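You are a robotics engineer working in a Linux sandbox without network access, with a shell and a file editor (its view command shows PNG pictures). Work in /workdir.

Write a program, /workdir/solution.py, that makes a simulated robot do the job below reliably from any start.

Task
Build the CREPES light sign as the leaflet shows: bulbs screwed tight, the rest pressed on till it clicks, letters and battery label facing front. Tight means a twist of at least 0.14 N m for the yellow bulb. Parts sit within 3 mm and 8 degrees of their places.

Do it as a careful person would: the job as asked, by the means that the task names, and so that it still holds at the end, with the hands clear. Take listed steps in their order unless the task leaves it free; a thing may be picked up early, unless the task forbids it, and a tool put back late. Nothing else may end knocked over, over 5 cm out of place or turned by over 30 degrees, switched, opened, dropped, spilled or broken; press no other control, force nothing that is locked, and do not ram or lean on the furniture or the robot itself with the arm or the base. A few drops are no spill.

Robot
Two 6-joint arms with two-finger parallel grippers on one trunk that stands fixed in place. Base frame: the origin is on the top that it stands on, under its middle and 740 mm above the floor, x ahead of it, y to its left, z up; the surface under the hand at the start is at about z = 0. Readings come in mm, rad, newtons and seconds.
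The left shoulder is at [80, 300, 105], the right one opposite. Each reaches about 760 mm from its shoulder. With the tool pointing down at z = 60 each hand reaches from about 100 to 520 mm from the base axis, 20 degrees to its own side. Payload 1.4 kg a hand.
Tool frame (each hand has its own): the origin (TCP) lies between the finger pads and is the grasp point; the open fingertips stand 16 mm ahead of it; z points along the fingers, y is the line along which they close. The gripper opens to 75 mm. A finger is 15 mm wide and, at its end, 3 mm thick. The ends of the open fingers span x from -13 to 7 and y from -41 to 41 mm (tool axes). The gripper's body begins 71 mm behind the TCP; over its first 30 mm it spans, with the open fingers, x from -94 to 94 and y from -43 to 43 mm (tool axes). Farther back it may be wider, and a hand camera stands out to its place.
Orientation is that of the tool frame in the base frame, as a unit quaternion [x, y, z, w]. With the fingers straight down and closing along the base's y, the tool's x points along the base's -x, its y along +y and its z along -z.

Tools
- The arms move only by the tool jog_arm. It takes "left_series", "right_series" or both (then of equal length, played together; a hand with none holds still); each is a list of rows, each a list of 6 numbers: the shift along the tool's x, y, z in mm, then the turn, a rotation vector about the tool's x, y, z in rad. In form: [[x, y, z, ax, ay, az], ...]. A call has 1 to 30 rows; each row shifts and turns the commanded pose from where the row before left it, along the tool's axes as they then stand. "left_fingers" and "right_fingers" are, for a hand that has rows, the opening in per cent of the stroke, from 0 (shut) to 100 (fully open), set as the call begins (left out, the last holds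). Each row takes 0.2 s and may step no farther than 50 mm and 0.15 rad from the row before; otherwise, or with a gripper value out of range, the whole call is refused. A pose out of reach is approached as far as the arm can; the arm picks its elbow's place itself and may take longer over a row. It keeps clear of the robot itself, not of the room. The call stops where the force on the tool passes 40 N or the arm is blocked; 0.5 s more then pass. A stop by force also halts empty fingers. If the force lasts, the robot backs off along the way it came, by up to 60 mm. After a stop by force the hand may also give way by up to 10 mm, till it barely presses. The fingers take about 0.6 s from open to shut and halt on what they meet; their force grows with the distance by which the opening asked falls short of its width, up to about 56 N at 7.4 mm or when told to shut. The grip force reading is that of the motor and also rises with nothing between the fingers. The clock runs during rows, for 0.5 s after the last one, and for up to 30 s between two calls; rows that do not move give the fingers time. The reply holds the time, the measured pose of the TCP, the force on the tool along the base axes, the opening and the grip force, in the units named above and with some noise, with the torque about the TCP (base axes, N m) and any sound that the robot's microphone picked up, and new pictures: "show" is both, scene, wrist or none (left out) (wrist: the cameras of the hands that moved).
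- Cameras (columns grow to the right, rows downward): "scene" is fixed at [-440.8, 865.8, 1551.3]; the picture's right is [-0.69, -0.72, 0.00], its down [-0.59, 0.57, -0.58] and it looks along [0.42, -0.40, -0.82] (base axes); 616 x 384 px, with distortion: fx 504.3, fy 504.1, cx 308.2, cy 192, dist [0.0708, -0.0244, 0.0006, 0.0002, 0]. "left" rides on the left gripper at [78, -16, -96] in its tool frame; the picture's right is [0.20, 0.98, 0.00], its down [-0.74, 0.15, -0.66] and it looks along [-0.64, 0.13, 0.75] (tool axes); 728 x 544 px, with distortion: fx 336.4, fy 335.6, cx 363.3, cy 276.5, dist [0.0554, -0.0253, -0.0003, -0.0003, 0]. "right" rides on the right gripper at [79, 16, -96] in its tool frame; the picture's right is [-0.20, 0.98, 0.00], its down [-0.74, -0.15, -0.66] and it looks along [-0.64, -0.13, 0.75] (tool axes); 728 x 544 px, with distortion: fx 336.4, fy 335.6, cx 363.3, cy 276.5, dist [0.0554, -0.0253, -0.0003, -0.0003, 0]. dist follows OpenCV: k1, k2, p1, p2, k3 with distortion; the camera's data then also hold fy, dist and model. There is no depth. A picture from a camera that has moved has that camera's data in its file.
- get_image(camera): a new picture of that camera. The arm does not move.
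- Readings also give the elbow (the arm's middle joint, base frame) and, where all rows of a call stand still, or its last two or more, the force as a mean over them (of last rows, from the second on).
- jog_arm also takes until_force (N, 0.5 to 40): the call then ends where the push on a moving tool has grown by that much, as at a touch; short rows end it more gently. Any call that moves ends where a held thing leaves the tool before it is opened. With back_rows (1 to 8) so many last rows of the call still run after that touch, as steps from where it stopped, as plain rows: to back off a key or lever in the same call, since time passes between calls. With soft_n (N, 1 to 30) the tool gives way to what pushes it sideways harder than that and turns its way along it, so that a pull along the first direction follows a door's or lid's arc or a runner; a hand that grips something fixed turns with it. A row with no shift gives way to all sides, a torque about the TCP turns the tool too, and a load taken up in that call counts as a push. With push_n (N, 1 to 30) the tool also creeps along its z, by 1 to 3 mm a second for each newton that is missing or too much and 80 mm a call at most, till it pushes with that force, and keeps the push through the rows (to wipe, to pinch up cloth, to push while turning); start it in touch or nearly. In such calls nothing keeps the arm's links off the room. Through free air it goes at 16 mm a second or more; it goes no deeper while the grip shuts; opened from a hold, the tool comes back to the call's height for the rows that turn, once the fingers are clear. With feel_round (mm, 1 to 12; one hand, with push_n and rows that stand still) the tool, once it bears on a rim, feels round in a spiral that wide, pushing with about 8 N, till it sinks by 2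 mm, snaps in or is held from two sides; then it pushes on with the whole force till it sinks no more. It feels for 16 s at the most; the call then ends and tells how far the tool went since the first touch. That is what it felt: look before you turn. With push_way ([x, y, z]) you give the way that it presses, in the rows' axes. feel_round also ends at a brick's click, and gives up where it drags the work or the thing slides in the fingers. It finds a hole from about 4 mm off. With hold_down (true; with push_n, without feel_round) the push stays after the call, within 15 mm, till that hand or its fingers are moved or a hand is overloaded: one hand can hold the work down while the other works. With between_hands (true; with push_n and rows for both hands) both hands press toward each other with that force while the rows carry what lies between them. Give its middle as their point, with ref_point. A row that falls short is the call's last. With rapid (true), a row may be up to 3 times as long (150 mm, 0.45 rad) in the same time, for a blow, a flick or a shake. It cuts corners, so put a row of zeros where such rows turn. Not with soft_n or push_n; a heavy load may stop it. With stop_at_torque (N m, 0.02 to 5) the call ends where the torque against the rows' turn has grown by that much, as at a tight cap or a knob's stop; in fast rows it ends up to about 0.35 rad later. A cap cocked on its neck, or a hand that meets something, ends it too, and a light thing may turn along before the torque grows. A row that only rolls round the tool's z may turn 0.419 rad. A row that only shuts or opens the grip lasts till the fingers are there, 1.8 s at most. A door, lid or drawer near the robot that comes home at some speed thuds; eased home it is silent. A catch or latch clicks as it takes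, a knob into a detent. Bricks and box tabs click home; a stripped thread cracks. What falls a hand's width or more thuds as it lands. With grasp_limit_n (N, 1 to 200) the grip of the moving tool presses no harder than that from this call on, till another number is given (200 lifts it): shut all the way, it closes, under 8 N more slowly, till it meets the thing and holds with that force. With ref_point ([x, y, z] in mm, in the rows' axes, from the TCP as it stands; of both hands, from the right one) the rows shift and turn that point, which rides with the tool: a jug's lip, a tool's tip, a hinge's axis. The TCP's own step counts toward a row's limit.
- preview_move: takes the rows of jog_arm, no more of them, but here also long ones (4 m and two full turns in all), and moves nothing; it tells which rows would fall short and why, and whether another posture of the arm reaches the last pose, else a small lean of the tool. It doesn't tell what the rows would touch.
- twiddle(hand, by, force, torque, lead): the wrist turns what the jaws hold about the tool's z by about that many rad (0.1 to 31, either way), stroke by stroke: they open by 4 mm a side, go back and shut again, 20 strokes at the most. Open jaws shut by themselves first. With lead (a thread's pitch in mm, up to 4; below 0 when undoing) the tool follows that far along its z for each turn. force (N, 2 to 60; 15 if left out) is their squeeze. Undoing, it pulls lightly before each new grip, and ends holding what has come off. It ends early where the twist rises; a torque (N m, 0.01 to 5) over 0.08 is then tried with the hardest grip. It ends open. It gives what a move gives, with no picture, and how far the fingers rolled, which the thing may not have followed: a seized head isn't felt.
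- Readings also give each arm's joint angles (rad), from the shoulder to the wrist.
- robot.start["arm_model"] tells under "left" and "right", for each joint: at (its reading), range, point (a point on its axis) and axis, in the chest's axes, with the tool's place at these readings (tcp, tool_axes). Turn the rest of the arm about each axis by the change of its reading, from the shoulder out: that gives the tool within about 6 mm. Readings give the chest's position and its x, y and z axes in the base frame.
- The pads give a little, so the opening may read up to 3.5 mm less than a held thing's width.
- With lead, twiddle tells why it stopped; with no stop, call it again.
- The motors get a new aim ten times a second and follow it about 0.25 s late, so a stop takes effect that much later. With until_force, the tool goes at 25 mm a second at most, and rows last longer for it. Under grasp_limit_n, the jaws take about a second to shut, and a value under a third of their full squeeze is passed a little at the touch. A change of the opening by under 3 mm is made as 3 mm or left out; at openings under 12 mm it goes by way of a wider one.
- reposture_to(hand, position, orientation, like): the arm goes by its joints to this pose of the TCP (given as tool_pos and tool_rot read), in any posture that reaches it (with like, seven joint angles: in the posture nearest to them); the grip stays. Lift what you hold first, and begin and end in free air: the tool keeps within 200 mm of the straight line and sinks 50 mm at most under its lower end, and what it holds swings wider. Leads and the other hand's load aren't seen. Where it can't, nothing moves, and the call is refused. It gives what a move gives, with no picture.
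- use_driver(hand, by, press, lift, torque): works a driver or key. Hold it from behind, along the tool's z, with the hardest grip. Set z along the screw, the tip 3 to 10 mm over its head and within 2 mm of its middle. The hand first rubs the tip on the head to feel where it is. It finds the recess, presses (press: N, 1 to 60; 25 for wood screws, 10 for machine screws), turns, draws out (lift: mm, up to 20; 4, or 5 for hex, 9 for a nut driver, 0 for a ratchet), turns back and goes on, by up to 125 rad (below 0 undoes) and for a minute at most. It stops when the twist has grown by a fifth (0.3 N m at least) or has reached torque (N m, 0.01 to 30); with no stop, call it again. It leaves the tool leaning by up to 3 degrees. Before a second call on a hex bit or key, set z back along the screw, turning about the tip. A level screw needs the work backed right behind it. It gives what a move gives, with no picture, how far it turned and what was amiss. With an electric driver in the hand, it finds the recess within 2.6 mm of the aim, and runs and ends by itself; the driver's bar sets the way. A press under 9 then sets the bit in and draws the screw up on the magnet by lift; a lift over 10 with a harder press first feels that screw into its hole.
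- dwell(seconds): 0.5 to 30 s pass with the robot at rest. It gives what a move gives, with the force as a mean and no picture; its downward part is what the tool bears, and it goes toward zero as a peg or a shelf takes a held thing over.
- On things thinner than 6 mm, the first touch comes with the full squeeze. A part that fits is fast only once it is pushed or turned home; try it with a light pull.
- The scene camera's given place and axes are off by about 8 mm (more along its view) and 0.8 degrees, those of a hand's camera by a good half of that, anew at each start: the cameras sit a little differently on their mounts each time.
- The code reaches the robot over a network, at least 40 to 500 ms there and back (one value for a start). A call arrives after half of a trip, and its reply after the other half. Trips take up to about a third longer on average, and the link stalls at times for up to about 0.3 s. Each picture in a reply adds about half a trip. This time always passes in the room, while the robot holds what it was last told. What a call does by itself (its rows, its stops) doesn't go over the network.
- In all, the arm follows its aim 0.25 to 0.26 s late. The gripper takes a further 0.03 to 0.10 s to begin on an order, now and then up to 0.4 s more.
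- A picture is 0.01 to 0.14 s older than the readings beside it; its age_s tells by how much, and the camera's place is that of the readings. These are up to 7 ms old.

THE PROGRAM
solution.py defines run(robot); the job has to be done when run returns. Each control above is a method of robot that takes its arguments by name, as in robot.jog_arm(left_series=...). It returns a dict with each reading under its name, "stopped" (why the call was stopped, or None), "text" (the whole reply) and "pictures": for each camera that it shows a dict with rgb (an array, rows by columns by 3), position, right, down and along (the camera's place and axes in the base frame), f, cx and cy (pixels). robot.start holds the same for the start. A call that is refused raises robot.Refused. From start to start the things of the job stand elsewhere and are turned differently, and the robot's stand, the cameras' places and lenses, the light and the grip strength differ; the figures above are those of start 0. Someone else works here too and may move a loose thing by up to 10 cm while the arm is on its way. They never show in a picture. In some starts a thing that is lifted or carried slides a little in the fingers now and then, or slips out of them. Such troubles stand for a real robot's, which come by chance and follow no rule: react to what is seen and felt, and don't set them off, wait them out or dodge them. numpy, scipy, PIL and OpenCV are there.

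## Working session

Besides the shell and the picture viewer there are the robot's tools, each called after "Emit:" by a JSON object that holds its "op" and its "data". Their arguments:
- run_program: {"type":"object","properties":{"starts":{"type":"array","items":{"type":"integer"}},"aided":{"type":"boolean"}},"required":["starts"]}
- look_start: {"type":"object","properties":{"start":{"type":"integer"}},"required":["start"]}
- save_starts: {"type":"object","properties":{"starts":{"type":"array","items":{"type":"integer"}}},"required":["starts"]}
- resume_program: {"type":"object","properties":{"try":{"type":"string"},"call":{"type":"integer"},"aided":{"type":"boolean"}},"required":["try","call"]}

Start 0 reads:
time: 0.0
left_tool_pos: [396.8, 297.5, 131.9]
left_tool_rot: [-0.003, 1.0, -0.003, -0.003]
left_wrist_force: [-0.2, -0.4, 0.0]
left_torque: [0.02, 0.03, 0.01]
left_finger_gap: 75.0
left_finger_force: 0.0
left_joint angles: [0.003, 0.435, 0.0, 1.267, 1.445, 1.566, 0.009]
left_elbow: [190.9, 299.1, 344.0]
right_tool_pos: [398.2, -297.9, 131.0]
right_tool_rot: [0.002, 1.0, 0.002, 0.002]
right_wrist_force: [0.3, 0.4, 0.5]
right_torque: [0.0, 0.02, 0.01]
right_finger_gap: 75.0
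right_finger_force: 0.0
right_joint angles: [0.003, 0.433, 0.0, 1.272, 1.433, 1.567, 0.007]
right_elbow: [191.1, -299.1, 345.2]
chest position: [0.0, 0.0, 104.8]
chest axes: [[1.0, 0.0, 0.0], [0.0, 1.0, 0.0], [0.0, 0.0, 1.0]]
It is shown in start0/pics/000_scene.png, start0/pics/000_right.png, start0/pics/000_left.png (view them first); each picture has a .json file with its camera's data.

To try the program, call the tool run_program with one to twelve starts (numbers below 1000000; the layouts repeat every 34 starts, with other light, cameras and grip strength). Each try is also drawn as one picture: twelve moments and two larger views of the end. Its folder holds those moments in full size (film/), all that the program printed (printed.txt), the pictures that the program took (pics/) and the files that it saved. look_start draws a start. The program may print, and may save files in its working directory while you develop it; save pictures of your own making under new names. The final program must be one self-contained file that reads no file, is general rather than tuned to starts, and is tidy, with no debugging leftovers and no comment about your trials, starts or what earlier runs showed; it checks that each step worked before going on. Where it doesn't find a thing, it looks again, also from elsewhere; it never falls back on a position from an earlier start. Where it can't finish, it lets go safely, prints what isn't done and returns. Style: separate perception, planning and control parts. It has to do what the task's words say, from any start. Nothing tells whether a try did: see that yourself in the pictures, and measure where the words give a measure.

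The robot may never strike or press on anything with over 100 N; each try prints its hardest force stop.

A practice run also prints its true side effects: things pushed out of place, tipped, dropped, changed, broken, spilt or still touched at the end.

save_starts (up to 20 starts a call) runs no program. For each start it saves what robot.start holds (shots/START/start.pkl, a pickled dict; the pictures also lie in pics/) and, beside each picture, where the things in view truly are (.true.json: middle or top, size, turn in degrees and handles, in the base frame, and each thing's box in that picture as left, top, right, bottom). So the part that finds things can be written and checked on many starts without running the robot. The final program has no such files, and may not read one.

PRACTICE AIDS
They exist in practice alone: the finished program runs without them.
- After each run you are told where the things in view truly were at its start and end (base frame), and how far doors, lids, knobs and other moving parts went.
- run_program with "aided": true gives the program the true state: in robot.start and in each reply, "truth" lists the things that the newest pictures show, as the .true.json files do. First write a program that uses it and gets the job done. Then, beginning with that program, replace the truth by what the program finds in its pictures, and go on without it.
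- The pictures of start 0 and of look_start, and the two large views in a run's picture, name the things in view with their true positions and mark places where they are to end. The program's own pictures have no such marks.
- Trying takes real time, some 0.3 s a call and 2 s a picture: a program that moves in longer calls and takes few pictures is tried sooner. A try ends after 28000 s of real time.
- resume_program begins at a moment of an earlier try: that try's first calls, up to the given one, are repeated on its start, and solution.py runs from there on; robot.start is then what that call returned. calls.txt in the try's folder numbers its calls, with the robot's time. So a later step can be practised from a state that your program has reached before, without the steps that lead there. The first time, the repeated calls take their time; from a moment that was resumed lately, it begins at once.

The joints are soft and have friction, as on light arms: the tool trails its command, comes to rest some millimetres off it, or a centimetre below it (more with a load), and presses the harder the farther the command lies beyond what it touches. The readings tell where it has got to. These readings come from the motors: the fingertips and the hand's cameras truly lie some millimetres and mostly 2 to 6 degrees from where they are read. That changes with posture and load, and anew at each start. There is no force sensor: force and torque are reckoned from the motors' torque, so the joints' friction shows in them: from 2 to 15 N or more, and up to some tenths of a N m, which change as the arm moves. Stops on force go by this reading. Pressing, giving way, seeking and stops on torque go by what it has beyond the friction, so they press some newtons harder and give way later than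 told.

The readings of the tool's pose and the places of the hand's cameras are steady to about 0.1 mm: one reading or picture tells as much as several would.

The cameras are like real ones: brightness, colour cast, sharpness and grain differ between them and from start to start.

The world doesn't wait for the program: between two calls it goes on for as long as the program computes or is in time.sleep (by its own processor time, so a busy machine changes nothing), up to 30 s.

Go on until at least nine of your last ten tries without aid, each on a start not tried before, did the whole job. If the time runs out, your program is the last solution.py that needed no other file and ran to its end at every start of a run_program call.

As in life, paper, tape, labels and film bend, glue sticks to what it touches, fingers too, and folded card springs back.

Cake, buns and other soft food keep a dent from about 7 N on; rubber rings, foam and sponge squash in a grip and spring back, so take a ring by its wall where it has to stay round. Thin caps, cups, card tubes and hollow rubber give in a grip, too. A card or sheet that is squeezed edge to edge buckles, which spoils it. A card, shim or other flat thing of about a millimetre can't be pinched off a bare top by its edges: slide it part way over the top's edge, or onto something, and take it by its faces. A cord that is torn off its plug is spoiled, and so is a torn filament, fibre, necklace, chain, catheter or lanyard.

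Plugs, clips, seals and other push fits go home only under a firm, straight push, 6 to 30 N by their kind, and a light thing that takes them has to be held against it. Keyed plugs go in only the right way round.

```bash
cd /workdir; ls -laR . | head -50; nproc; free -g; python3 -V; pip list 2>/dev/null
```

```text
.:
total 16
drwxr-xr-x  4 agent agent 4096 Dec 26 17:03 .
drwxr-xr-x 22 root  root  4096 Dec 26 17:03 ..
drwxr-xr-x  2 agent agent 4096 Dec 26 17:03 pics
drwxr-xr-x  3 agent agent 4096 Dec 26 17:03 start0

./pics:
total 8
drwxr-xr-x 2 agent agent 4096 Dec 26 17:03 .
drwxr-xr-x 4 agent agent 4096 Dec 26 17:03 ..

./start0:
total 12
drwxr-xr-x 3 agent agent 4096 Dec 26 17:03 .
drwxr-xr-x 4 agent agent 4096 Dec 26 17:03 ..
drwxr-xr-x 2 agent agent 4096 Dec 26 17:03 pics

./start0/pics:
total 1240
drwxr-xr-x 2 agent agent   4096 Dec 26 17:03 .
drwxr-xr-x 3 agent agent   4096 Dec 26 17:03 ..
-rw-r--r-- 1 agent agent    276 Jan  1  1970 000_left.json
-rw-r--r-- 1 agent agent 545050 Jan  1  1970 000_left.png
-rw-r--r-- 1 agent agent    276 Jan  1  1970 000_right.json
-rw-r--r-- 1 agent agent 385096 Jan  1  1970 000_right.png
-rw-r--r-- 1 agent agent    276 Jan  1  1970 000_scene.json
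-rw-r--r-- 1 agent agent 309143 Jan  1  1970 000_scene.png
2
               total        used        free      shared  buff/cache   available
Mem:               3           0           3           0           0           3
Swap:              0           0           0
Python 3.13.15
```

View /workdir/start0/pics/000_scene.png

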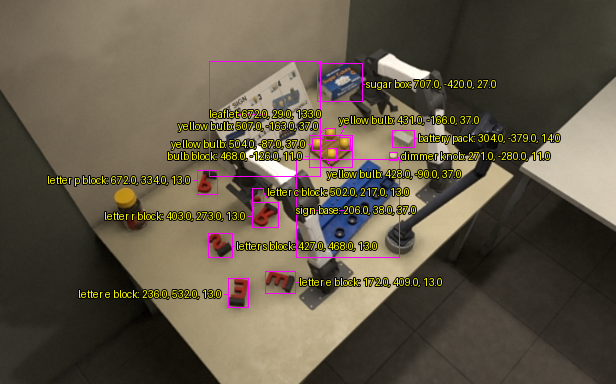

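View /workdir/start0/pics/000_right.png

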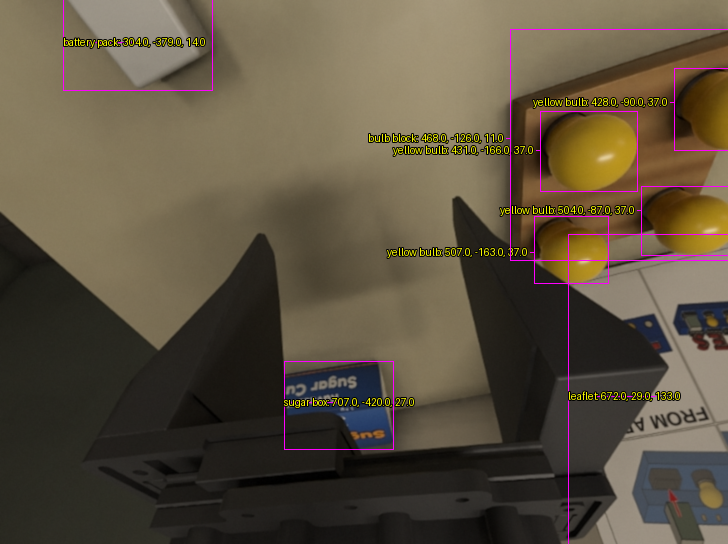

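View /workdir/start0/pics/000_left.png

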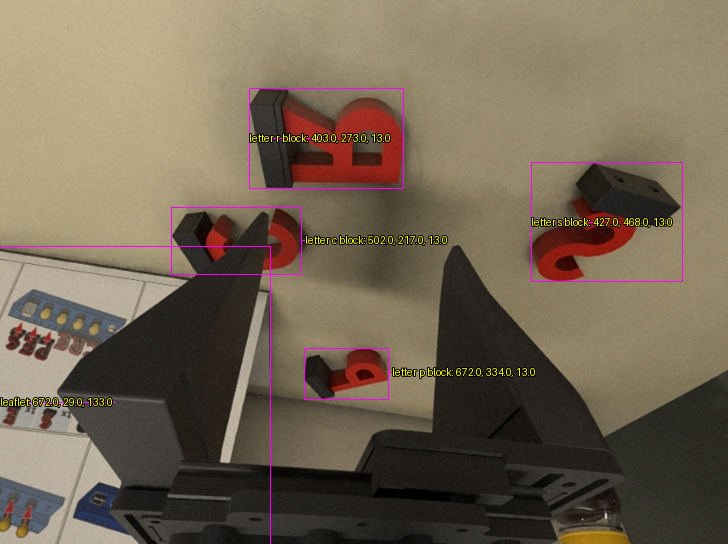

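Emit:
{"op": "save_starts", "data": {"starts": [0,1,2,3,4,5,6,7,8,9,10,11,12,13,14,15,16]}}

```text
shots/0: start.pkl, pics/000_scene.true.json, pics/000_right.true.json, pics/000_left.true.json
shots/1: start.pkl, pics/000_scene.true.json, pics/000_right.true.json, pics/000_left.true.json
shots/2: start.pkl, pics/000_scene.true.json, pics/000_right.true.json, pics/000_left.true.json
shots/3: start.pkl, pics/000_scene.true.json, pics/000_right.true.json, pics/000_left.true.json
shots/4: start.pkl, pics/000_scene.true.json, pics/000_right.true.json, pics/000_left.true.json
shots/5: start.pkl, pics/000_scene.true.json, pics/000_right.true.json, pics/000_left.true.json
shots/6: start.pkl, pics/000_scene.true.json, pics/000_right.true.json, pics/000_left.true.json
shots/7: start.pkl, pics/000_scene.true.json, pics/000_right.true.json, pics/000_left.true.json
shots/8: start.pkl, pics/000_scene.true.json, pics/000_right.true.json, pics/000_left.true.json
shots/9: start.pkl, pics/000_scene.true.json, pics/000_right.true.json, pics/000_left.true.json
shots/10: start.pkl, pics/000_scene.true.json, pics/000_right.true.json, pics/000_left.true.json
shots/11: start.pkl, pics/000_scene.true.json, pics/000_right.true.json, pics/000_left.true.json
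shots/12: start.pkl, pics/000_scene.true.json, pics/000_right.true.json, pics/000_left.true.json
shots/13: start.pkl, pics/000_scene.true.json, pics/000_right.true.json, pics/000_left.true.json
shots/14: start.pkl, pics/000_scene.true.json, pics/000_right.true.json, pics/000_left.true.json
shots/15: start.pkl, pics/000_scene.true.json, pics/000_right.true.json, pics/000_left.true.json
shots/16: start.pkl, pics/000_scene.true.json, pics/000_right.true.json, pics/000_left.true.json
```

```bash
cd /workdir; cat start0/pics/*.json; python3 -c "
import numpy, scipy, PIL, cv2
print(numpy.__version__, scipy.__version__, PIL.__version__, cv2.__version__)"; python3 -c "import matplotlib; print(matplotlib.__version__)"; python3 -c "import torch"; python3 -c "import sklearn"; which gcc g++ cc; python3 -c "help('modules')" 2>/dev/null | tail -80
```

```text
{"position": [319.7, 282.3, 228.8], "right": [-0.2079, 0.9781, -0.0049], "down": [0.7411, 0.1608, 0.6518], "along": [0.6384, 0.1319, -0.7583], "f": 336.4, "cx": 363.3, "cy": 276.5, "fy": 335.6, "dist": [0.0554, -0.0253, -0.0003, -0.0003, 0], "model": "radial", "age_s": 0.042}{"position": [319.7, -281.2, 225.9], "right": [0.2056, 0.9787, 0.0034], "down": [0.7362, -0.157, 0.6583], "along": [0.6448, -0.1329, -0.7527], "f": 336.4, "cx": 363.3, "cy": 276.5, "fy": 335.6, "dist": [0.0554, -0.0253, -0.0003, -0.0003, 0], "model": "radial", "age_s": 0.018}{"position": [-440.8, 865.8, 1551.3], "right": [-0.6941, -0.7199, 0.0], "down": [-0.5873, 0.5663, -0.5783], "along": [0.4163, -0.4014, -0.8158], "f": 504.3, "cx": 308.2, "cy": 192.0, "fy": 504.1, "dist": [0.0708, -0.0244, 0.0006, 0.0002, 0], "model": "radial", "age_s": 0.048}2.3.5 1.16.1 12.3.0 4.12.0
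__future__          _string             fileinput           resource
__hello__           _strptime           fnmatch             rlcompleter
__phello__          _struct             fractions           robot_link
_abc                _suggestions        fsspec              runpy
_aix_support        _symtable           ftplib              sched
_android_support    _sysconfig          functools           scipy
_apple_support      _sysconfigdata__linux_x86_64-linux-gnu gc                  secrets
_ast                _testbuffer         genericpath         select
_asyncio            _testcapi           getopt              selectors
_bisect             _testclinic         getpass             shelve
_blake2             _testclinic_limited gettext             shlex
_bz2                _testexternalinspection glfw                shutil
_codecs             _testimportmultiple glob                signal
_codecs_cn          _testinternalcapi   graphlib            site
_codecs_hk          _testlimitedcapi    grp                 smtplib
_codecs_iso2022     _testmultiphase     gzip                socket
_codecs_jp          _testsinglephase    hashlib             socketserver
_codecs_kr          _thread             heapq               sqlite3
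_codecs_tw          _threading_local    hmac                sre_compile
_collections        _tokenize           html                sre_constants
_collections_abc    _tracemalloc        http                sre_parse
_colorize           _typing             idlelib             ssl
_compat_pickle      _uuid               imaplib             stat
_compression        _warnings           importlib           statistics
_contextvars        _weakref            importlib_resources string
_csv                _weakrefset         inspect             stringprep
_ctypes             _xxtestfuzz         io                  struct
_ctypes_test        _zoneinfo           ipaddress           subprocess
_curses             abc                 itertools           symtable
_curses_panel       absl                json                sys
_datetime           antigravity         keyword             sysconfig
_dbm                argparse            linecache           syslog
_decimal            array               locale              tabnanny
_elementtree        ast                 logging             tarfile
_functools          asyncio             lzma                tempfile
_gdbm               atexit              mailbox             termios
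_hashlib            base64              marshal             test
_heapq              bdb                 math                textwrap
_imp                binascii            mimetypes           this
_interpchannels     bisect              mmap                threading
_interpqueues       builtins            modulefinder        time
_interpreters       bz2                 mujoco              timeit
_io                 cProfile            multiprocessing     tkinter
_ios_support        calendar            netrc               token
_json               cmath               ntpath              tokenize
_locale             cmd                 nturl2path          tomllib
_lsprof             code                numbers             trace
_lzma               codecs              numpy               traceback
_markupbase         codeop              opcode              tracemalloc
_md5                collections         operator            tty
_multibytecodec     colorsys            optparse            turtle
_multiprocessing    compileall          os                  turtledemo
_opcode             concurrent          pathlib             types
_opcode_metadata    configparser        pdb                 typing
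_operator           contextlib          pickle              typing_extensions
_osx_support        contextvars         pickletools         unicodedata
_pickle             copy                pkgutil             unittest
_posixshmem         copyreg             platform            urllib
_posixsubprocess    csv                 plistlib            uuid
_py_abc             ctypes              poplib              venv
_pydatetime         curses              posix               warnings
_pydecimal          cv2                 posixpath           wave
_pyio               dataclasses         pprint              weakref
_pylong             datetime            profile             webbrowser
_pyrepl             dbm                 pstats              wsgiref
_queue              decimal             pty                 xml
_random             difflib             pwd                 xmlrpc
_sha1               dis                 py_compile          xxlimited
_sha2               doctest             pyclbr              xxlimited_35
_sha3               email               pydoc               xxsubtype
_signal             encodings           pydoc_data          zipapp
_sitebuiltins       ensurepip           pyexpat             zipfile
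_socket             enum                queue               zipimport
_sqlite3            errno               quopri              zipp
_sre                etils               random              zlib
_ssl                faulthandler        re                  zoneinfo

Enter any module name to get more help.  Or, type "modules spam" to search
for modules whose name or summary contain the string "spam".
Traceback (most recent call last):
  File "<string>", line 1, in <module>
    import matplotlib; print(matplotlib.__version__)
    ^^^^^^^^^^^^^^^^^
ModuleNotFoundError: No module named 'matplotlib'
Traceback (most recent call last):
  File "<string>", line 1, in <module>
    import torch
ModuleNotFoundError: No module named 'torch'
Traceback (most recent call last):
  File "<string>", line 1, in <module>
    import sklearn
ModuleNotFoundError: No module named 'sklearn'
which: no gcc in (/usr/local/sbin:/usr/local/bin:/usr/sbin:/usr/bin:/sbin:/bin)
which: no g++ in (/usr/local/sbin:/usr/local/bin:/usr/sbin:/usr/bin:/sbin:/bin)
which: no cc in (/usr/local/sbin:/usr/local/bin:/usr/sbin:/usr/bin:/sbin:/bin)
```

Emit:
{"op": "save_starts", "data": {"starts": [17,18,19,20,21,22,23,24,25,26,27,28,29,30,31,32,33]}}

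```text
shots/17: start.pkl, pics/000_scene.true.json, pics/000_right.true.json, pics/000_left.true.json
shots/18: start.pkl, pics/000_scene.true.json, pics/000_right.true.json, pics/000_left.true.json
shots/19: start.pkl, pics/000_scene.true.json, pics/000_right.true.json, pics/000_left.true.json
shots/20: start.pkl, pics/000_scene.true.json, pics/000_right.true.json, pics/000_left.true.json
shots/21: start.pkl, pics/000_scene.true.json, pics/000_right.true.json, pics/000_left.true.json
shots/22: start.pkl, pics/000_scene.true.json, pics/000_right.true.json, pics/000_left.true.json
shots/23: start.pkl, pics/000_scene.true.json, pics/000_right.true.json, pics/000_left.true.json
shots/24: start.pkl, pics/000_scene.true.json, pics/000_right.true.json, pics/000_left.true.json
shots/25: start.pkl, pics/000_scene.true.json, pics/000_right.true.json, pics/000_left.true.json
shots/26: start.pkl, pics/000_scene.true.json, pics/000_right.true.json, pics/000_left.true.json
shots/27: start.pkl, pics/000_scene.true.json, pics/000_right.true.json, pics/000_left.true.json
shots/28: start.pkl, pics/000_scene.true.json, pics/000_right.true.json, pics/000_left.true.json
shots/29: start.pkl, pics/000_scene.true.json, pics/000_right.true.json, pics/000_left.true.json
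shots/30: start.pkl, pics/000_scene.true.json, pics/000_right.true.json, pics/000_left.true.json
shots/31: start.pkl, pics/000_scene.true.json, pics/000_right.true.json, pics/000_left.true.json
shots/32: start.pkl, pics/000_scene.true.json, pics/000_right.true.json, pics/000_left.true.json
shots/33: start.pkl, pics/000_scene.true.json, pics/000_right.true.json, pics/000_left.true.json
```

```bash
cd /workdir; ls shots/0 shots/0/pics; cat shots/0/pics/000_scene.true.json; echo; python3 -c "
import pickle
d=pickle.load(open('shots/0/start.pkl','rb'))
for k,v in d.items():
    if k!='pictures': print(k, v)
for k,v in d['pictures'].items():
    print(k, {a:b for a,b in v.items() if a!='rgb'})
"
```

```text
shots/0:
pics
start.pkl

shots/0/pics:
000_left.json
000_left.png
000_left.true.json
000_right.json
000_right.png
000_right.true.json
000_scene.json
000_scene.png
000_scene.true.json
{"time_s": 0.0, "things": [{"name": "sign base", "centre": [206.0, 38.0, 37.0], "size": [420.0, 150.0, 73.0], "yaw": -84.0, "tilt": 0, "foot_top_z": [0.0, 73.0], "box": [296, 159, 399, 257]}, {"name": "yellow bulb", "centre": [428.0, -90.0, 37.0], "size": [39.0, 39.0, 66.0], "yaw": -88.0, "tilt": 0, "foot_top_z": [4.0, 70.0], "box": [327, 148, 336, 160]}, {"name": "yellow bulb", "centre": [504.0, -87.0, 37.0], "size": [39.0, 39.0, 66.0], "yaw": -88.0, "tilt": 0, "foot_top_z": [4.0, 70.0], "box": [312, 138, 323, 150]}, {"name": "yellow bulb", "centre": [431.0, -166.0, 37.0], "size": [39.0, 39.0, 66.0], "yaw": -88.0, "tilt": 0, "foot_top_z": [4.0, 70.0], "box": [339, 137, 350, 150]}, {"name": "yellow bulb", "centre": [507.0, -163.0, 37.0], "size": [39.0, 39.0, 66.0], "yaw": -88.0, "tilt": 0, "foot_top_z": [4.0, 70.0], "box": [325, 128, 335, 140]}, {"name": "dimmer knob", "centre": [271.0, -280.0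, 11.0], "size": [28.0, 28.0, 21.0], "yaw": 136.0, "tilt": 0, "foot_top_z": [0.0, 21.0], "box": [389, 152, 397, 160]}, {"name": "battery pack", "centre": [304.0, -379.0, 14.0], "size": [40.0, 28.0, 75.0], "yaw": -81.0, "tilt": 90, "foot_top_z": [0.0, 28.0], "box": [392, 130, 414, 147]}, {"name": "letter c block", "centre": [502.0, 217.0, 13.0], "size": [50.0, 30.0, 87.0], "yaw": -159.0, "tilt": 94, "foot_top_z": [-5.0, 31.0], "box": [252, 188, 263, 202]}, {"name": "letter r block", "centre": [403.0, 273.0, 13.0], "size": [50.0, 30.0, 87.0], "yaw": -168.0, "tilt": 94, "foot_top_z": [-5.0, 31.0], "box": [252, 202, 278, 227]}, {"name": "letter e block", "centre": [172.0, 409.0, 13.0], "size": [50.0, 30.0, 87.0], "yaw": 118.0, "tilt": 94, "foot_top_z": [-5.0, 31.0], "box": [265, 271, 295, 293]}, {"name": "letter p block", "centre": [672.0, 334.0, 13.0], "size": [50.0, 30.0, 87.0], "yaw": -146.0, "tilt": 94, "foot_top_z": [-5.0, 31.0], "box": [197, 170, 217, 194]}, {"name": "letter e block", "centre": [236.0, 532.0, 13.0], "size": [50.0, 30.0, 87.0], "yaw": 40.0, "tilt": 94, "foot_top_z": [-5.0, 31.0], "box": [228, 278, 248, 307]}, {"name": "letter s block", "centre": [427.0, 468.0, 13.0], "size": [50.0, 30.0, 87.0], "yaw": 88.0, "tilt": 94, "foot_top_z": [-5.0, 31.0], "box": [208, 233, 232, 257]}, {"name": "bulb block", "centre": [468.0, -126.0, 11.0], "size": [124.0, 124.0, 22.0], "yaw": -88.0, "tilt": 0, "foot_top_z": [0.0, 22.0], "box": [309, 135, 352, 167]}, {"name": "sugar box", "centre": [707.0, -420.0, 27.0], "size": [170.0, 112.0, 54.0], "yaw": -95.0, "tilt": 0, "foot_top_z": [0.0, 54.0], "box": [317, 63, 362, 101]}, {"name": "leaflet", "centre": [672.0, 29.0, 133.0], "size": [420.0, 193.0, 265.0], "yaw": -88.0, "tilt": 0, "foot_top_z": [0.0, 265.0], "box": [209, 61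, 320, 176]}]}
stopped None
text time: 0.0
left_tool_pos: [396.8, 297.5, 131.9]
left_tool_rot: [-0.003, 1.0, -0.003, -0.003]
left_wrist_force: [-0.2, -0.4, 0.0]
left_torque: [0.02, 0.03, 0.01]
left_finger_gap: 75.0
left_finger_force: 0.0
left_joint angles: [0.003, 0.435, 0.0, 1.267, 1.445, 1.566, 0.009]
left_elbow: [190.9, 299.1, 344.0]
right_tool_pos: [398.2, -297.9, 131.0]
right_tool_rot: [0.002, 1.0, 0.002, 0.002]
right_wrist_force: [0.3, 0.4, 0.5]
right_torque: [0.0, 0.02, 0.01]
right_finger_gap: 75.0
right_finger_force: 0.0
right_joint angles: [0.003, 0.433, 0.0, 1.272, 1.433, 1.567, 0.007]
right_elbow: [191.1, -299.1, 345.2]
chest position: [0.0, 0.0, 104.8]
chest axes: [[1.0, 0.0, 0.0], [0.0, 1.0, 0.0], [0.0, 0.0, 1.0]]
time 0.0
left_tool_pos [396.8, 297.5, 131.9]
left_tool_rot [-0.003, 1.0, -0.003, -0.003]
left_wrist_force [-0.2, -0.4, 0.0]
left_torque [0.02, 0.03, 0.01]
left_finger_gap 75.0
left_finger_force 0.0
left_joint angles [0.003, 0.435, 0.0, 1.267, 1.445, 1.566, 0.009]
left_elbow [190.9, 299.1, 344.0]
right_tool_pos [398.2, -297.9, 131.0]
right_tool_rot [0.002, 1.0, 0.002, 0.002]
right_wrist_force [0.3, 0.4, 0.5]
right_torque [0.0, 0.02, 0.01]
right_finger_gap 75.0
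right_finger_force 0.0
right_joint angles [0.003, 0.433, 0.0, 1.272, 1.433, 1.567, 0.007]
right_elbow [191.1, -299.1, 345.2]
chest position [0.0, 0.0, 104.8]
chest axes [[1.0, 0.0, 0.0], [0.0, 1.0, 0.0], [0.0, 0.0, 1.0]]
arm_model {'left': {'at': [0.00367, 0.43459, 0.0, 1.26693, 1.44513, 1.56591, 0.0082], 'range': [[-2.58309, 3.01942], [-1.53589, 2.05949], [0.0, 0.0], [0.03491, 3.05433], [-1.53589, 1.53589], [0.03491, 3.10669], [-2.05949, 2.05949]], 'point': [[60.0, 300.0, -40.9], [80.0, 299.9, 0.0], [80.0, 299.9, 0.0], [191.2, 299.5, 239.5], [441.9, 298.6, 267.0], [481.0, 298.5, 192.8], [441.3, 298.4, 157.7]], 'axis': [[0.0, 0.0, -1.0], [0.0037, 1.0, 0.0], [0.0, 0.0, 0.0], [0.0037, 1.0, 0.0], [0.0037, 1.0, 0.0], [1.0, -0.0037, -0.005], [0.0051, 0.0048, 1.0]], 'slides': [False, False, False, False, False, False, False], 'tcp': [396.7, 297.6, 27.0], 'tool_axes': [[-1.0, -0.0046, 0.0051], [-0.0046, 1.0, -0.0048], [-0.0051, -0.0048, -1.0]]}, 'right': {'at': [0.00384, 0.43249, 0.0, 1.27269, 1.43344, 1.56696, 0.00698], 'range': [[-2.58309, 3.01942], [-1.53589, 2.05949], [0.0, 0.0], [0.03491, 3.05433], [-1.53589, 1.53589], [0.03491, 3.10669], [-2.05949, 2.05949]], 'point': [[60.0, -300.0, -40.9], [80.0, -299.9, 0.0], [80.0, -299.9, 0.0], [190.6, -299.5, 239.7], [441.5, -298.5, 266.4], [481.2, -298.4, 192.5], [441.8, -298.4, 157.1]], 'axis': [[0.0, 0.0, 1.0], [-0.0038, 1.0, 0.0], [0.0, 0.0, 0.0], [-0.0038, 1.0, 0.0], [-0.0038, 1.0, 0.0], [-1.0, -0.0038, -0.003], [0.003, 0.0038, -1.0]], 'slides': [False, False, False, False, False, False, False], 'tcp': [398.2, -297.8, 26.0], 'tool_axes': [[-1.0, 0.0031, -0.003], [0.0031, 1.0, 0.0038], [0.003, 0.0038, -1.0]]}}
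scene {'position': array([-440.8,  865.8, 1551.3]), 'right': array([-0.6941, -0.7199,  0.    ]), 'down': array([-0.5873,  0.5663, -0.5783]), 'along': array([ 0.4163, -0.4014, -0.8158]), 'f': 504.3, 'cx': 308.2, 'cy': 192.0, 'fy': 504.1, 'dist': array([ 0.0708, -0.0244,  0.0006,  0.0002,  0.    ]), 'model': 'radial', 'age_s': 0.048}
right {'position': array([ 319.7, -281.2,  225.9]), 'right': array([0.2056, 0.9787, 0.0034]), 'down': array([ 0.7362, -0.157 ,  0.6583]), 'along': array([ 0.6448, -0.1329, -0.7527]), 'f': 336.4, 'cx': 363.3, 'cy': 276.5, 'fy': 335.6, 'dist': array([ 0.0554, -0.0253, -0.0003, -0.0003,  0.    ]), 'model': 'radial', 'age_s': 0.018}
left {'position': array([319.7, 282.3, 228.8]), 'right': array([-0.2079,  0.9781, -0.0049]), 'down': array([0.7411, 0.1608, 0.6518]), 'along': array([ 0.6384,  0.1319, -0.7583]), 'f': 336.4, 'cx': 363.3, 'cy': 276.5, 'fy': 335.6, 'dist': array([ 0.0554, -0.0253, -0.0003, -0.0003,  0.    ]), 'model': 'radial', 'age_s': 0.042}
```

```bash
cd /workdir; python3 -c "
import json,glob
for s in range(34):
    d=json.load(open(f'shots/{s}/pics/000_scene.true.json'))
    print('---',s)
    print('; '.join('%s %s y%d t%d'%(t['name'].replace('letter ','').replace(' block',''),[int(x) for x in t['centre']],t['yaw'],t['tilt']) for t in d['things'] if t['name']!='yellow bulb'), ' bulbs', sum(t['name'].endswith('bulb') for t in d['things']))
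"
python3 -c "
import cv2,numpy as np
for k in range(3):
    ims=[cv2.imread(f'/workdir/shots/{s}/pics/000_scene.png') for s in range(k*12,min(34,k*12+12))]
    while len(ims)<12: ims.append(ims[0]*0)
    cv2.imwrite(f'/workdir/pics/m{k}.png',np.vstack([np.hstack(ims[i*3:i*3+3]) for i in range(4)]))
"
```

```text
--- 0
sign base [206, 38, 37] y-84 t0; dimmer knob [271, -280, 11] y136 t0; battery pack [304, -379, 14] y-81 t90; c [502, 217, 13] y-159 t94; r [403, 273, 13] y-168 t94; e [172, 409, 13] y118 t94; p [672, 334, 13] y-146 t94; e [236, 532, 13] y40 t94; s [427, 468, 13] y88 t94; bulb [468, -126, 11] y-88 t0; sugar box [707, -420, 27] y-95 t0; leaflet [672, 29, 133] y-88 t0  bulbs 4
--- 1
sign base [473, -41, 37] y-84 t0; dimmer knob [627, -308, 11] y133 t0; battery pack [312, -462, 14] y-2 t90; c [174, 379, 13] y117 t94; r [313, 222, 13] y44 t94; e [443, 463, 13] y-141 t94; p [573, 266, 13] y-5 t94; e [691, 345, 13] y-27 t94; s [260, 21, 13] y-41 t94; bulb [504, -345, 11] y-86 t0; lid [757, 520, 154] y-96 t0; coffee jar [757, 520, 82] y-96 t0  bulbs 4
--- 2
sign base [369, 277, 37] y-37 t0; dimmer knob [88, 65, 11] y-123 t0; battery pack [185, -23, 14] y-63 t90; c [447, 444, 13] y102 t94; r [618, 340, 13] y92 t94; e [716, 263, 13] y62 t94; p [592, 102, 13] y120 t94; e [803, 356, 13] y146 t94; s [593, 546, 13] y96 t94; bulb [328, -264, 11] y-130 t0; sugar box [274, -514, 27] y-140 t0; leaflet [679, -30, 133] y-135 t0  bulbs 4
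--- 3
sign base [370, -95, 37] y-139 t0; dimmer knob [504, -515, 11] y-27 t0; battery pack [685, -337, 14] y-11 t90; c [590, 386, 13] y160 t94; r [399, 214, 13] y108 t94; e [514, 216, 13] y-18 t94; p [587, 211, 13] y-65 t94; e [271, 237, 13] y-133 t94; s [493, 363, 13] y-12 t94; bulb [468, -377, 11] y-89 t0; leaflet [711, -50, 133] y-90 t0; lid [757, 470, 154] y-96 t0  bulbs 4
--- 4
sign base [412, -150, 37] y-90 t0; dimmer knob [568, -603, 11] y-24 t0; battery pack [543, -169, 14] y-112 t90; c [430, 344, 13] y-8 t94; r [302, 325, 13] y-59 t94; e [347, 182, 13] y-85 t94; p [543, 313, 13] y13 t94; e [237, -13, 13] y110 t94; s [200, 149, 13] y18 t94; bulb [373, -457, 11] y-103 t0; lid [757, 370, 154] y-96 t0; coffee jar [757, 370, 82] y-96 t0  bulbs 4
--- 5
sign base [387, -21, 37] y-88 t0; dimmer knob [264, -197, 11] y10 t0; battery pack [342, -417, 14] y-12 t90; c [357, 432, 13] y77 t94; r [456, 394, 13] y172 t94; e [489, 272, 13] y-174 t94; p [670, 409, 13] y31 t94; e [215, 93, 13] y-91 t94; s [402, 268, 13] y40 t94; bulb [471, -316, 11] y-91 t0; leaflet [658, -27, 133] y-89 t0; lid [707, 520, 154] y-96 t0  bulbs 4
--- 6
sign base [366, -89, 37] y5 t0; dimmer knob [374, -412, 11] y-174 t0; battery pack [585, -398, 14] y-52 t90; c [427, 269, 13] y59 t94; r [350, 95, 13] y143 t94; e [435, 116, 13] y8 t94; p [547, 108, 13] y166 t94; e [571, 271, 13] y-171 t94; s [425, 405, 13] y27 t94; bulb [430, -294, 11] y-108 t0; lid [757, 470, 154] y-96 t0; leaflet [715, -45, 133] y-89 t0  bulbs 4
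--- 7
sign base [331, 15, 37] y-171 t0; dimmer knob [360, -179, 11] y-165 t0; battery pack [269, -349, 14] y23 t90; c [421, 393, 13] y60 t94; r [521, 223, 13] y28 t94; e [540, 409, 13] y80 t94; p [640, 429, 13] y4 t94; e [318, 460, 13] y-14 t94; s [354, 197, 13] y-78 t94; bulb [546, -266, 11] y-115 t0; leaflet [708, 95, 133] y-94 t0; sugar box [757, -420, 27] y-95 t0  bulbs 3
--- 8
sign base [353, 65, 37] y-89 t0; dimmer knob [298, -298, 11] y-129 t0; battery pack [161, 31, 14] y2 t90; c [465, 443, 13] y-23 t94; r [496, 221, 13] y-135 t94; e [106, 450, 13] y-125 t94; p [298, 486, 13] y-67 t94; e [573, 409, 13] y81 t94; s [364, 362, 13] y89 t94; bulb [526, -234, 11] y-80 t0; leaflet [670, 90, 133] y-89 t0; sugar box [707, -420, 27] y-95 t0  bulbs 4
--- 9
sign base [305, 99, 37] y-180 t0; dimmer knob [476, -121, 11] y-126 t0; battery pack [229, -104, 14] y63 t90; c [211, 490, 13] y-54 t94; r [577, 38, 13] y-1 t94; e [203, 360, 13] y56 t94; p [495, 541, 13] y61 t94; e [344, 387, 13] y20 t94; s [445, 321, 13] y-162 t94; bulb [443, -248, 11] y-67 t0; leaflet [720, 61, 133] y-88 t0; sugar box [757, -470, 27] y-95 t0  bulbs 4
--- 10
sign base [322, -9, 37] y-43 t0; dimmer knob [504, -422, 11] y40 t0; battery pack [317, -302, 14] y-166 t90; c [334, 420, 13] y100 t94; r [454, 479, 13] y-6 t94; e [599, 338, 13] y-91 t94; p [213, 265, 13] y-106 t94; e [386, 324, 13] y-66 t94; s [213, 536, 13] y21 t94; bulb [469, -295, 11] y-101 t0; sugar box [707, -470, 27] y-95 t0; leaflet [667, -5, 133] y-93 t0  bulbs 4
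--- 11
sign base [400, 77, 37] y-91 t0; dimmer knob [216, -236, 11] y-97 t0; battery pack [242, -124, 14] y-19 t90; c [637, 363, 13] y-153 t94; r [311, 495, 13] y-39 t94; e [449, 371, 13] y-9 t94; p [544, 273, 13] y104 t94; e [282, 375, 13] y4 t94; s [171, 400, 13] y42 t94; bulb [484, -255, 11] y-125 t0; sugar box [757, -470, 27] y-95 t0; leaflet [697, -3, 133] y-89 t0  bulbs 4
--- 12
sign base [320, 65, 37] y89 t0; dimmer knob [323, -210, 11] y156 t0; battery pack [220, -215, 14] y32 t90; c [247, 366, 13] y151 t94; r [629, 348, 13] y20 t94; e [471, 429, 13] y-118 t94; p [632, 492, 13] y-100 t94; e [339, 522, 13] y147 t94; s [451, 513, 13] y-145 t94; bulb [494, -334, 11] y-78 t0; leaflet [584, 28, 133] y-74 t0; sugar box [757, -470, 27] y-95 t0  bulbs 4
--- 13
sign base [412, 0, 37] y-90 t0; dimmer knob [433, -470, 11] y-72 t0; battery pack [561, -120, 14] y-5 t90; c [548, 410, 13] y-108 t94; r [476, 276, 13] y-144 t94; e [206, 420, 13] y-28 t94; p [295, 247, 13] y167 t94; e [258, 320, 13] y-96 t94; s [257, 51, 13] y-119 t94; bulb [434, -332, 11] y-103 t0; leaflet [717, 14, 133] y-88 t0; coffee jar [757, 520, 82] y-96 t0  bulbs 4
--- 14
sign base [412, 50, 37] y-90 t0; dimmer knob [637, -270, 11] y137 t0; battery pack [263, -211, 14] y-36 t90; c [450, 500, 13] y119 t94; r [552, 27, 13] y175 t94; e [287, 381, 13] y88 t94; p [209, 308, 13] y89 t94; e [234, 72, 13] y-68 t94; s [664, 367, 13] y96 t94; bulb [489, -330, 11] y-71 t0; sugar box [757, -470, 27] y-95 t0; leaflet [716, 31, 133] y-87 t0  bulbs 4
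--- 15
sign base [236, -20, 37] y59 t0; dimmer knob [482, -448, 11] y-149 t0; battery pack [342, -337, 14] y-1 t90; c [269, 287, 13] y172 t94; r [237, 474, 13] y-15 t94; e [490, 442, 13] y106 t94; p [569, 273, 13] y-68 t94; e [481, 346, 13] y-61 t94; s [493, 174, 13] y73 t94; bulb [549, -321, 11] y-106 t0; coffee jar [707, 520, 82] y-96 t0; leaflet [661, 0, 133] y-90 t0  bulbs 4
--- 16
sign base [467, 17, 37] y-99 t0; dimmer knob [297, 16, 11] y-115 t0; battery pack [393, -444, 14] y-100 t90; c [501, 326, 13] y22 t94; r [200, 87, 13] y-150 t94; e [390, 470, 13] y10 t94; p [614, 335, 13] y93 t94; e [245, 258, 13] y37 t94; s [369, 335, 13] y-14 t94; bulb [488, -309, 11] y-64 t0; leaflet [699, -5, 133] y-90 t0; lid [757, 520, 154] y-96 t0  bulbs 4
--- 17
sign base [330, -149, 37] y-173 t0; dimmer knob [601, -321, 11] y37 t0; battery pack [221, -368, 14] y-40 t90; c [246, 305, 13] y130 t94; r [493, 411, 13] y88 t94; e [649, 279, 13] y-147 t94; p [540, 215, 13] y-85 t94; e [491, 48, 13] y-169 t94; s [283, 202, 13] y97 t94; bulb [436, -340, 11] y-77 t0; leaflet [711, -50, 133] y-90 t0; lid [757, 470, 154] y-96 t0  bulbs 4
--- 18
sign base [323, -23, 37] y172 t0; dimmer knob [435, -287, 11] y-71 t0; battery pack [237, -186, 14] y-99 t90; c [527, 420, 13] y-171 t94; r [270, 337, 13] y-133 t94; e [408, 312, 13] y150 t94; p [571, 231, 13] y-49 t94; e [271, 173, 13] y-36 t94; s [417, 151, 13] y147 t94; bulb [468, -423, 11] y-109 t0; lid [757, 470, 154] y-96 t0; coffee jar [757, 470, 82] y-96 t0  bulbs 4
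--- 19
sign base [194, 22, 37] y-89 t0; dimmer knob [597, -128, 11] y149 t0; battery pack [439, 118, 14] y145 t90; c [306, 470, 13] y-155 t94; r [548, 252, 13] y129 t94; e [457, 474, 13] y-166 t94; p [134, 483, 13] y133 t94; e [496, 586, 13] y-176 t94; s [392, 609, 13] y-13 t94; bulb [391, -217, 11] y-123 t0; sugar box [757, -370, 27] y-95 t0  bulbs 4
--- 20
sign base [339, 36, 37] y-27 t0; dimmer knob [296, -222, 11] y-157 t0; battery pack [200, -194, 14] y-79 t90; c [337, 443, 13] y-135 t94; r [259, 452, 13] y143 t94; e [432, 312, 13] y-94 t94; p [530, 562, 13] y-131 t94; e [244, 287, 13] y54 t94; s [572, 414, 13] y49 t94; bulb [458, -253, 11] y-58 t0; sugar box [757, -470, 27] y-95 t0  bulbs 4
--- 21
sign base [316, 57, 37] y165 t0; dimmer knob [387, -243, 11] y-103 t0; battery pack [529, -130, 14] y-103 t90; c [471, 273, 13] y1 t94; r [350, 445, 13] y-173 t94; e [701, 294, 13] y15 t94; p [567, 426, 13] y45 t94; e [332, 274, 13] y-142 t94; s [451, 404, 13] y3 t94; bulb [395, -436, 11] y-73 t0; leaflet [709, -115, 133] y-93 t0; lid [757, 470, 154] y-96 t0  bulbs 4
--- 22
sign base [362, 50, 37] y-90 t0; dimmer knob [639, -301, 11] y-46 t0; battery pack [189, 38, 14] y151 t90; c [473, 398, 13] y-142 t94; r [680, 303, 13] y128 t94; e [240, 532, 13] y59 t94; p [566, 307, 13] y1 t94; e [261, 388, 13] y72 t94; s [490, 6, 13] y-68 t94; bulb [398, -272, 11] y-75 t0; sugar box [707, -470, 27] y-95 t0; leaflet [672, 6, 133] y-92 t0  bulbs 4
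--- 23
sign base [320, -67, 37] y19 t0; dimmer knob [304, -273, 11] y-50 t0; battery pack [601, -400, 14] y5 t90; c [507, 158, 13] y-152 t94; r [648, 334, 13] y95 t94; e [255, 332, 13] y10 t94; p [257, 165, 13] y162 t94; e [397, 263, 13] y-131 t94; s [421, 484, 13] y-146 t94; bulb [497, -300, 11] y-92 t0; leaflet [718, 62, 133] y-91 t0; sugar box [757, -470, 27] y-95 t0  bulbs 4
--- 24
sign base [424, 158, 37] y-91 t0; dimmer knob [562, -90, 11] y-167 t0; battery pack [659, -290, 14] y-43 t90; c [567, 523, 13] y82 t94; r [259, 94, 13] y80 t94; e [304, 423, 13] y103 t94; p [210, 189, 13] y-10 t94; e [360, 579, 13] y35 t94; s [479, 457, 13] y132 t94; bulb [422, -329, 11] y-104 t0; leaflet [718, 165, 133] y-92 t0; sugar box [757, -470, 27] y-95 t0  bulbs 4
--- 25
sign base [286, 6, 37] y127 t0; dimmer knob [269, -358, 11] y-76 t0; battery pack [549, 7, 14] y-19 t90; c [483, 312, 13] y74 t94; r [522, 465, 13] y68 t94; e [723, 362, 13] y-94 t94; p [430, 583, 13] y-173 t94; e [350, 304, 13] y-133 t94; s [261, 299, 13] y49 t94; bulb [468, -334, 11] y-57 t0; sugar box [757, -470, 27] y-95 t0; leaflet [722, -31, 133] y-89 t0  bulbs 4
--- 26
sign base [308, 75, 37] y0 t0; dimmer knob [484, -344, 11] y26 t0; battery pack [202, -81, 14] y116 t90; c [579, 456, 13] y86 t94; r [164, 359, 13] y170 t94; e [331, 276, 13] y150 t94; p [391, 318, 13] y-178 t94; e [394, 452, 13] y179 t94; s [494, 208, 13] y-78 t94; bulb [359, -272, 11] y-57 t0; sugar box [707, -470, 27] y-95 t0; leaflet [678, 19, 133] y-90 t0  bulbs 4
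--- 27
sign base [406, 58, 37] y-93 t0; dimmer knob [288, -339, 11] y-144 t0; battery pack [257, -3, 14] y-133 t90; c [336, 570, 13] y-148 t94; r [167, 369, 13] y99 t94; e [606, 379, 13] y136 t94; p [473, 402, 13] y107 t94; e [366, 462, 13] y-174 t94; s [248, 183, 13] y166 t94; bulb [460, -268, 11] y-84 t0; sugar box [707, -420, 27] y-95 t0  bulbs 4
--- 28
sign base [412, 150, 37] y-90 t0; dimmer knob [568, -7, 11] y-158 t0; battery pack [238, -211, 14] y-1 t90; c [137, 486, 13] y-87 t94; r [547, 246, 13] y-167 t94; e [385, 469, 13] y85 t94; p [209, 126, 13] y-61 t94; e [426, 608, 13] y60 t94; s [582, 445, 13] y-58 t94; bulb [446, -180, 11] y-86 t0; leaflet [717, 86, 133] y-91 t0; sugar box [757, -370, 27] y-95 t0  bulbs 4
--- 29
sign base [362, 0, 37] y-90 t0; dimmer knob [301, -349, 11] y-160 t0; battery pack [167, 15, 14] y-28 t90; c [507, 315, 13] y-122 t94; r [511, 155, 13] y12 t94; e [417, 494, 13] y130 t94; p [169, 137, 13] y61 t94; e [354, 299, 13] y-136 t94; s [243, 514, 13] y153 t94; bulb [502, -323, 11] y-90 t0; lid [707, 520, 154] y-96 t0; coffee jar [707, 520, 82] y-96 t0  bulbs 4
--- 30
sign base [376, 52, 37] y-87 t0; dimmer knob [238, -190, 11] y-9 t0; battery pack [569, -250, 14] y34 t90; c [410, 328, 13] y-83 t94; r [197, 59, 13] y65 t94; e [382, 474, 13] y54 t94; p [148, 487, 13] y-39 t94; e [518, 285, 13] y-158 t94; s [214, 196, 13] y-31 t94; bulb [377, -312, 11] y-85 t0; leaflet [661, 50, 133] y-90 t0; sugar box [707, -470, 27] y-95 t0  bulbs 4
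--- 31
sign base [298, -1, 37] y27 t0; dimmer knob [340, -402, 11] y171 t0; battery pack [651, -258, 14] y139 t90; c [509, 463, 13] y-23 t94; r [422, 241, 13] y-22 t94; e [602, 326, 13] y-41 t94; p [238, 303, 13] y28 t94; e [316, 408, 13] y-105 t94; s [186, 207, 13] y91 t94; bulb [495, -312, 11] y-66 t0; leaflet [694, 24, 133] y-90 t0; sugar box [757, -470, 27] y-95 t0  bulbs 4
--- 32
sign base [303, 21, 37] y-23 t0; dimmer knob [170, -247, 11] y45 t0; battery pack [505, -260, 14] y-173 t90; c [456, 261, 13] y-40 t94; r [318, 225, 13] y82 t94; e [343, 357, 13] y140 t94; p [530, 399, 13] y-29 t94; e [285, 395, 13] y78 t94; s [314, 513, 13] y93 t94; bulb [357, -229, 11] y-81 t0; leaflet [658, 84, 133] y-89 t0; sugar box [707, -420, 27] y-95 t0  bulbs 4
--- 33
sign base [257, -71, 37] y-75 t0; dimmer knob [396, -373, 11] y100 t0; battery pack [195, -354, 14] y71 t90; c [610, 429, 13] y73 t94; r [613, 302, 13] y-127 t94; e [484, 318, 13] y179 t94; p [332, 425, 13] y178 t94; e [241, 240, 13] y-36 t94; s [499, 72, 13] y-67 t94; bulb [561, -363, 11] y-110 t0; lid [757, 470, 154] y-96 t0; coffee jar [757, 470, 82] y-96 t0  bulbs 4
```

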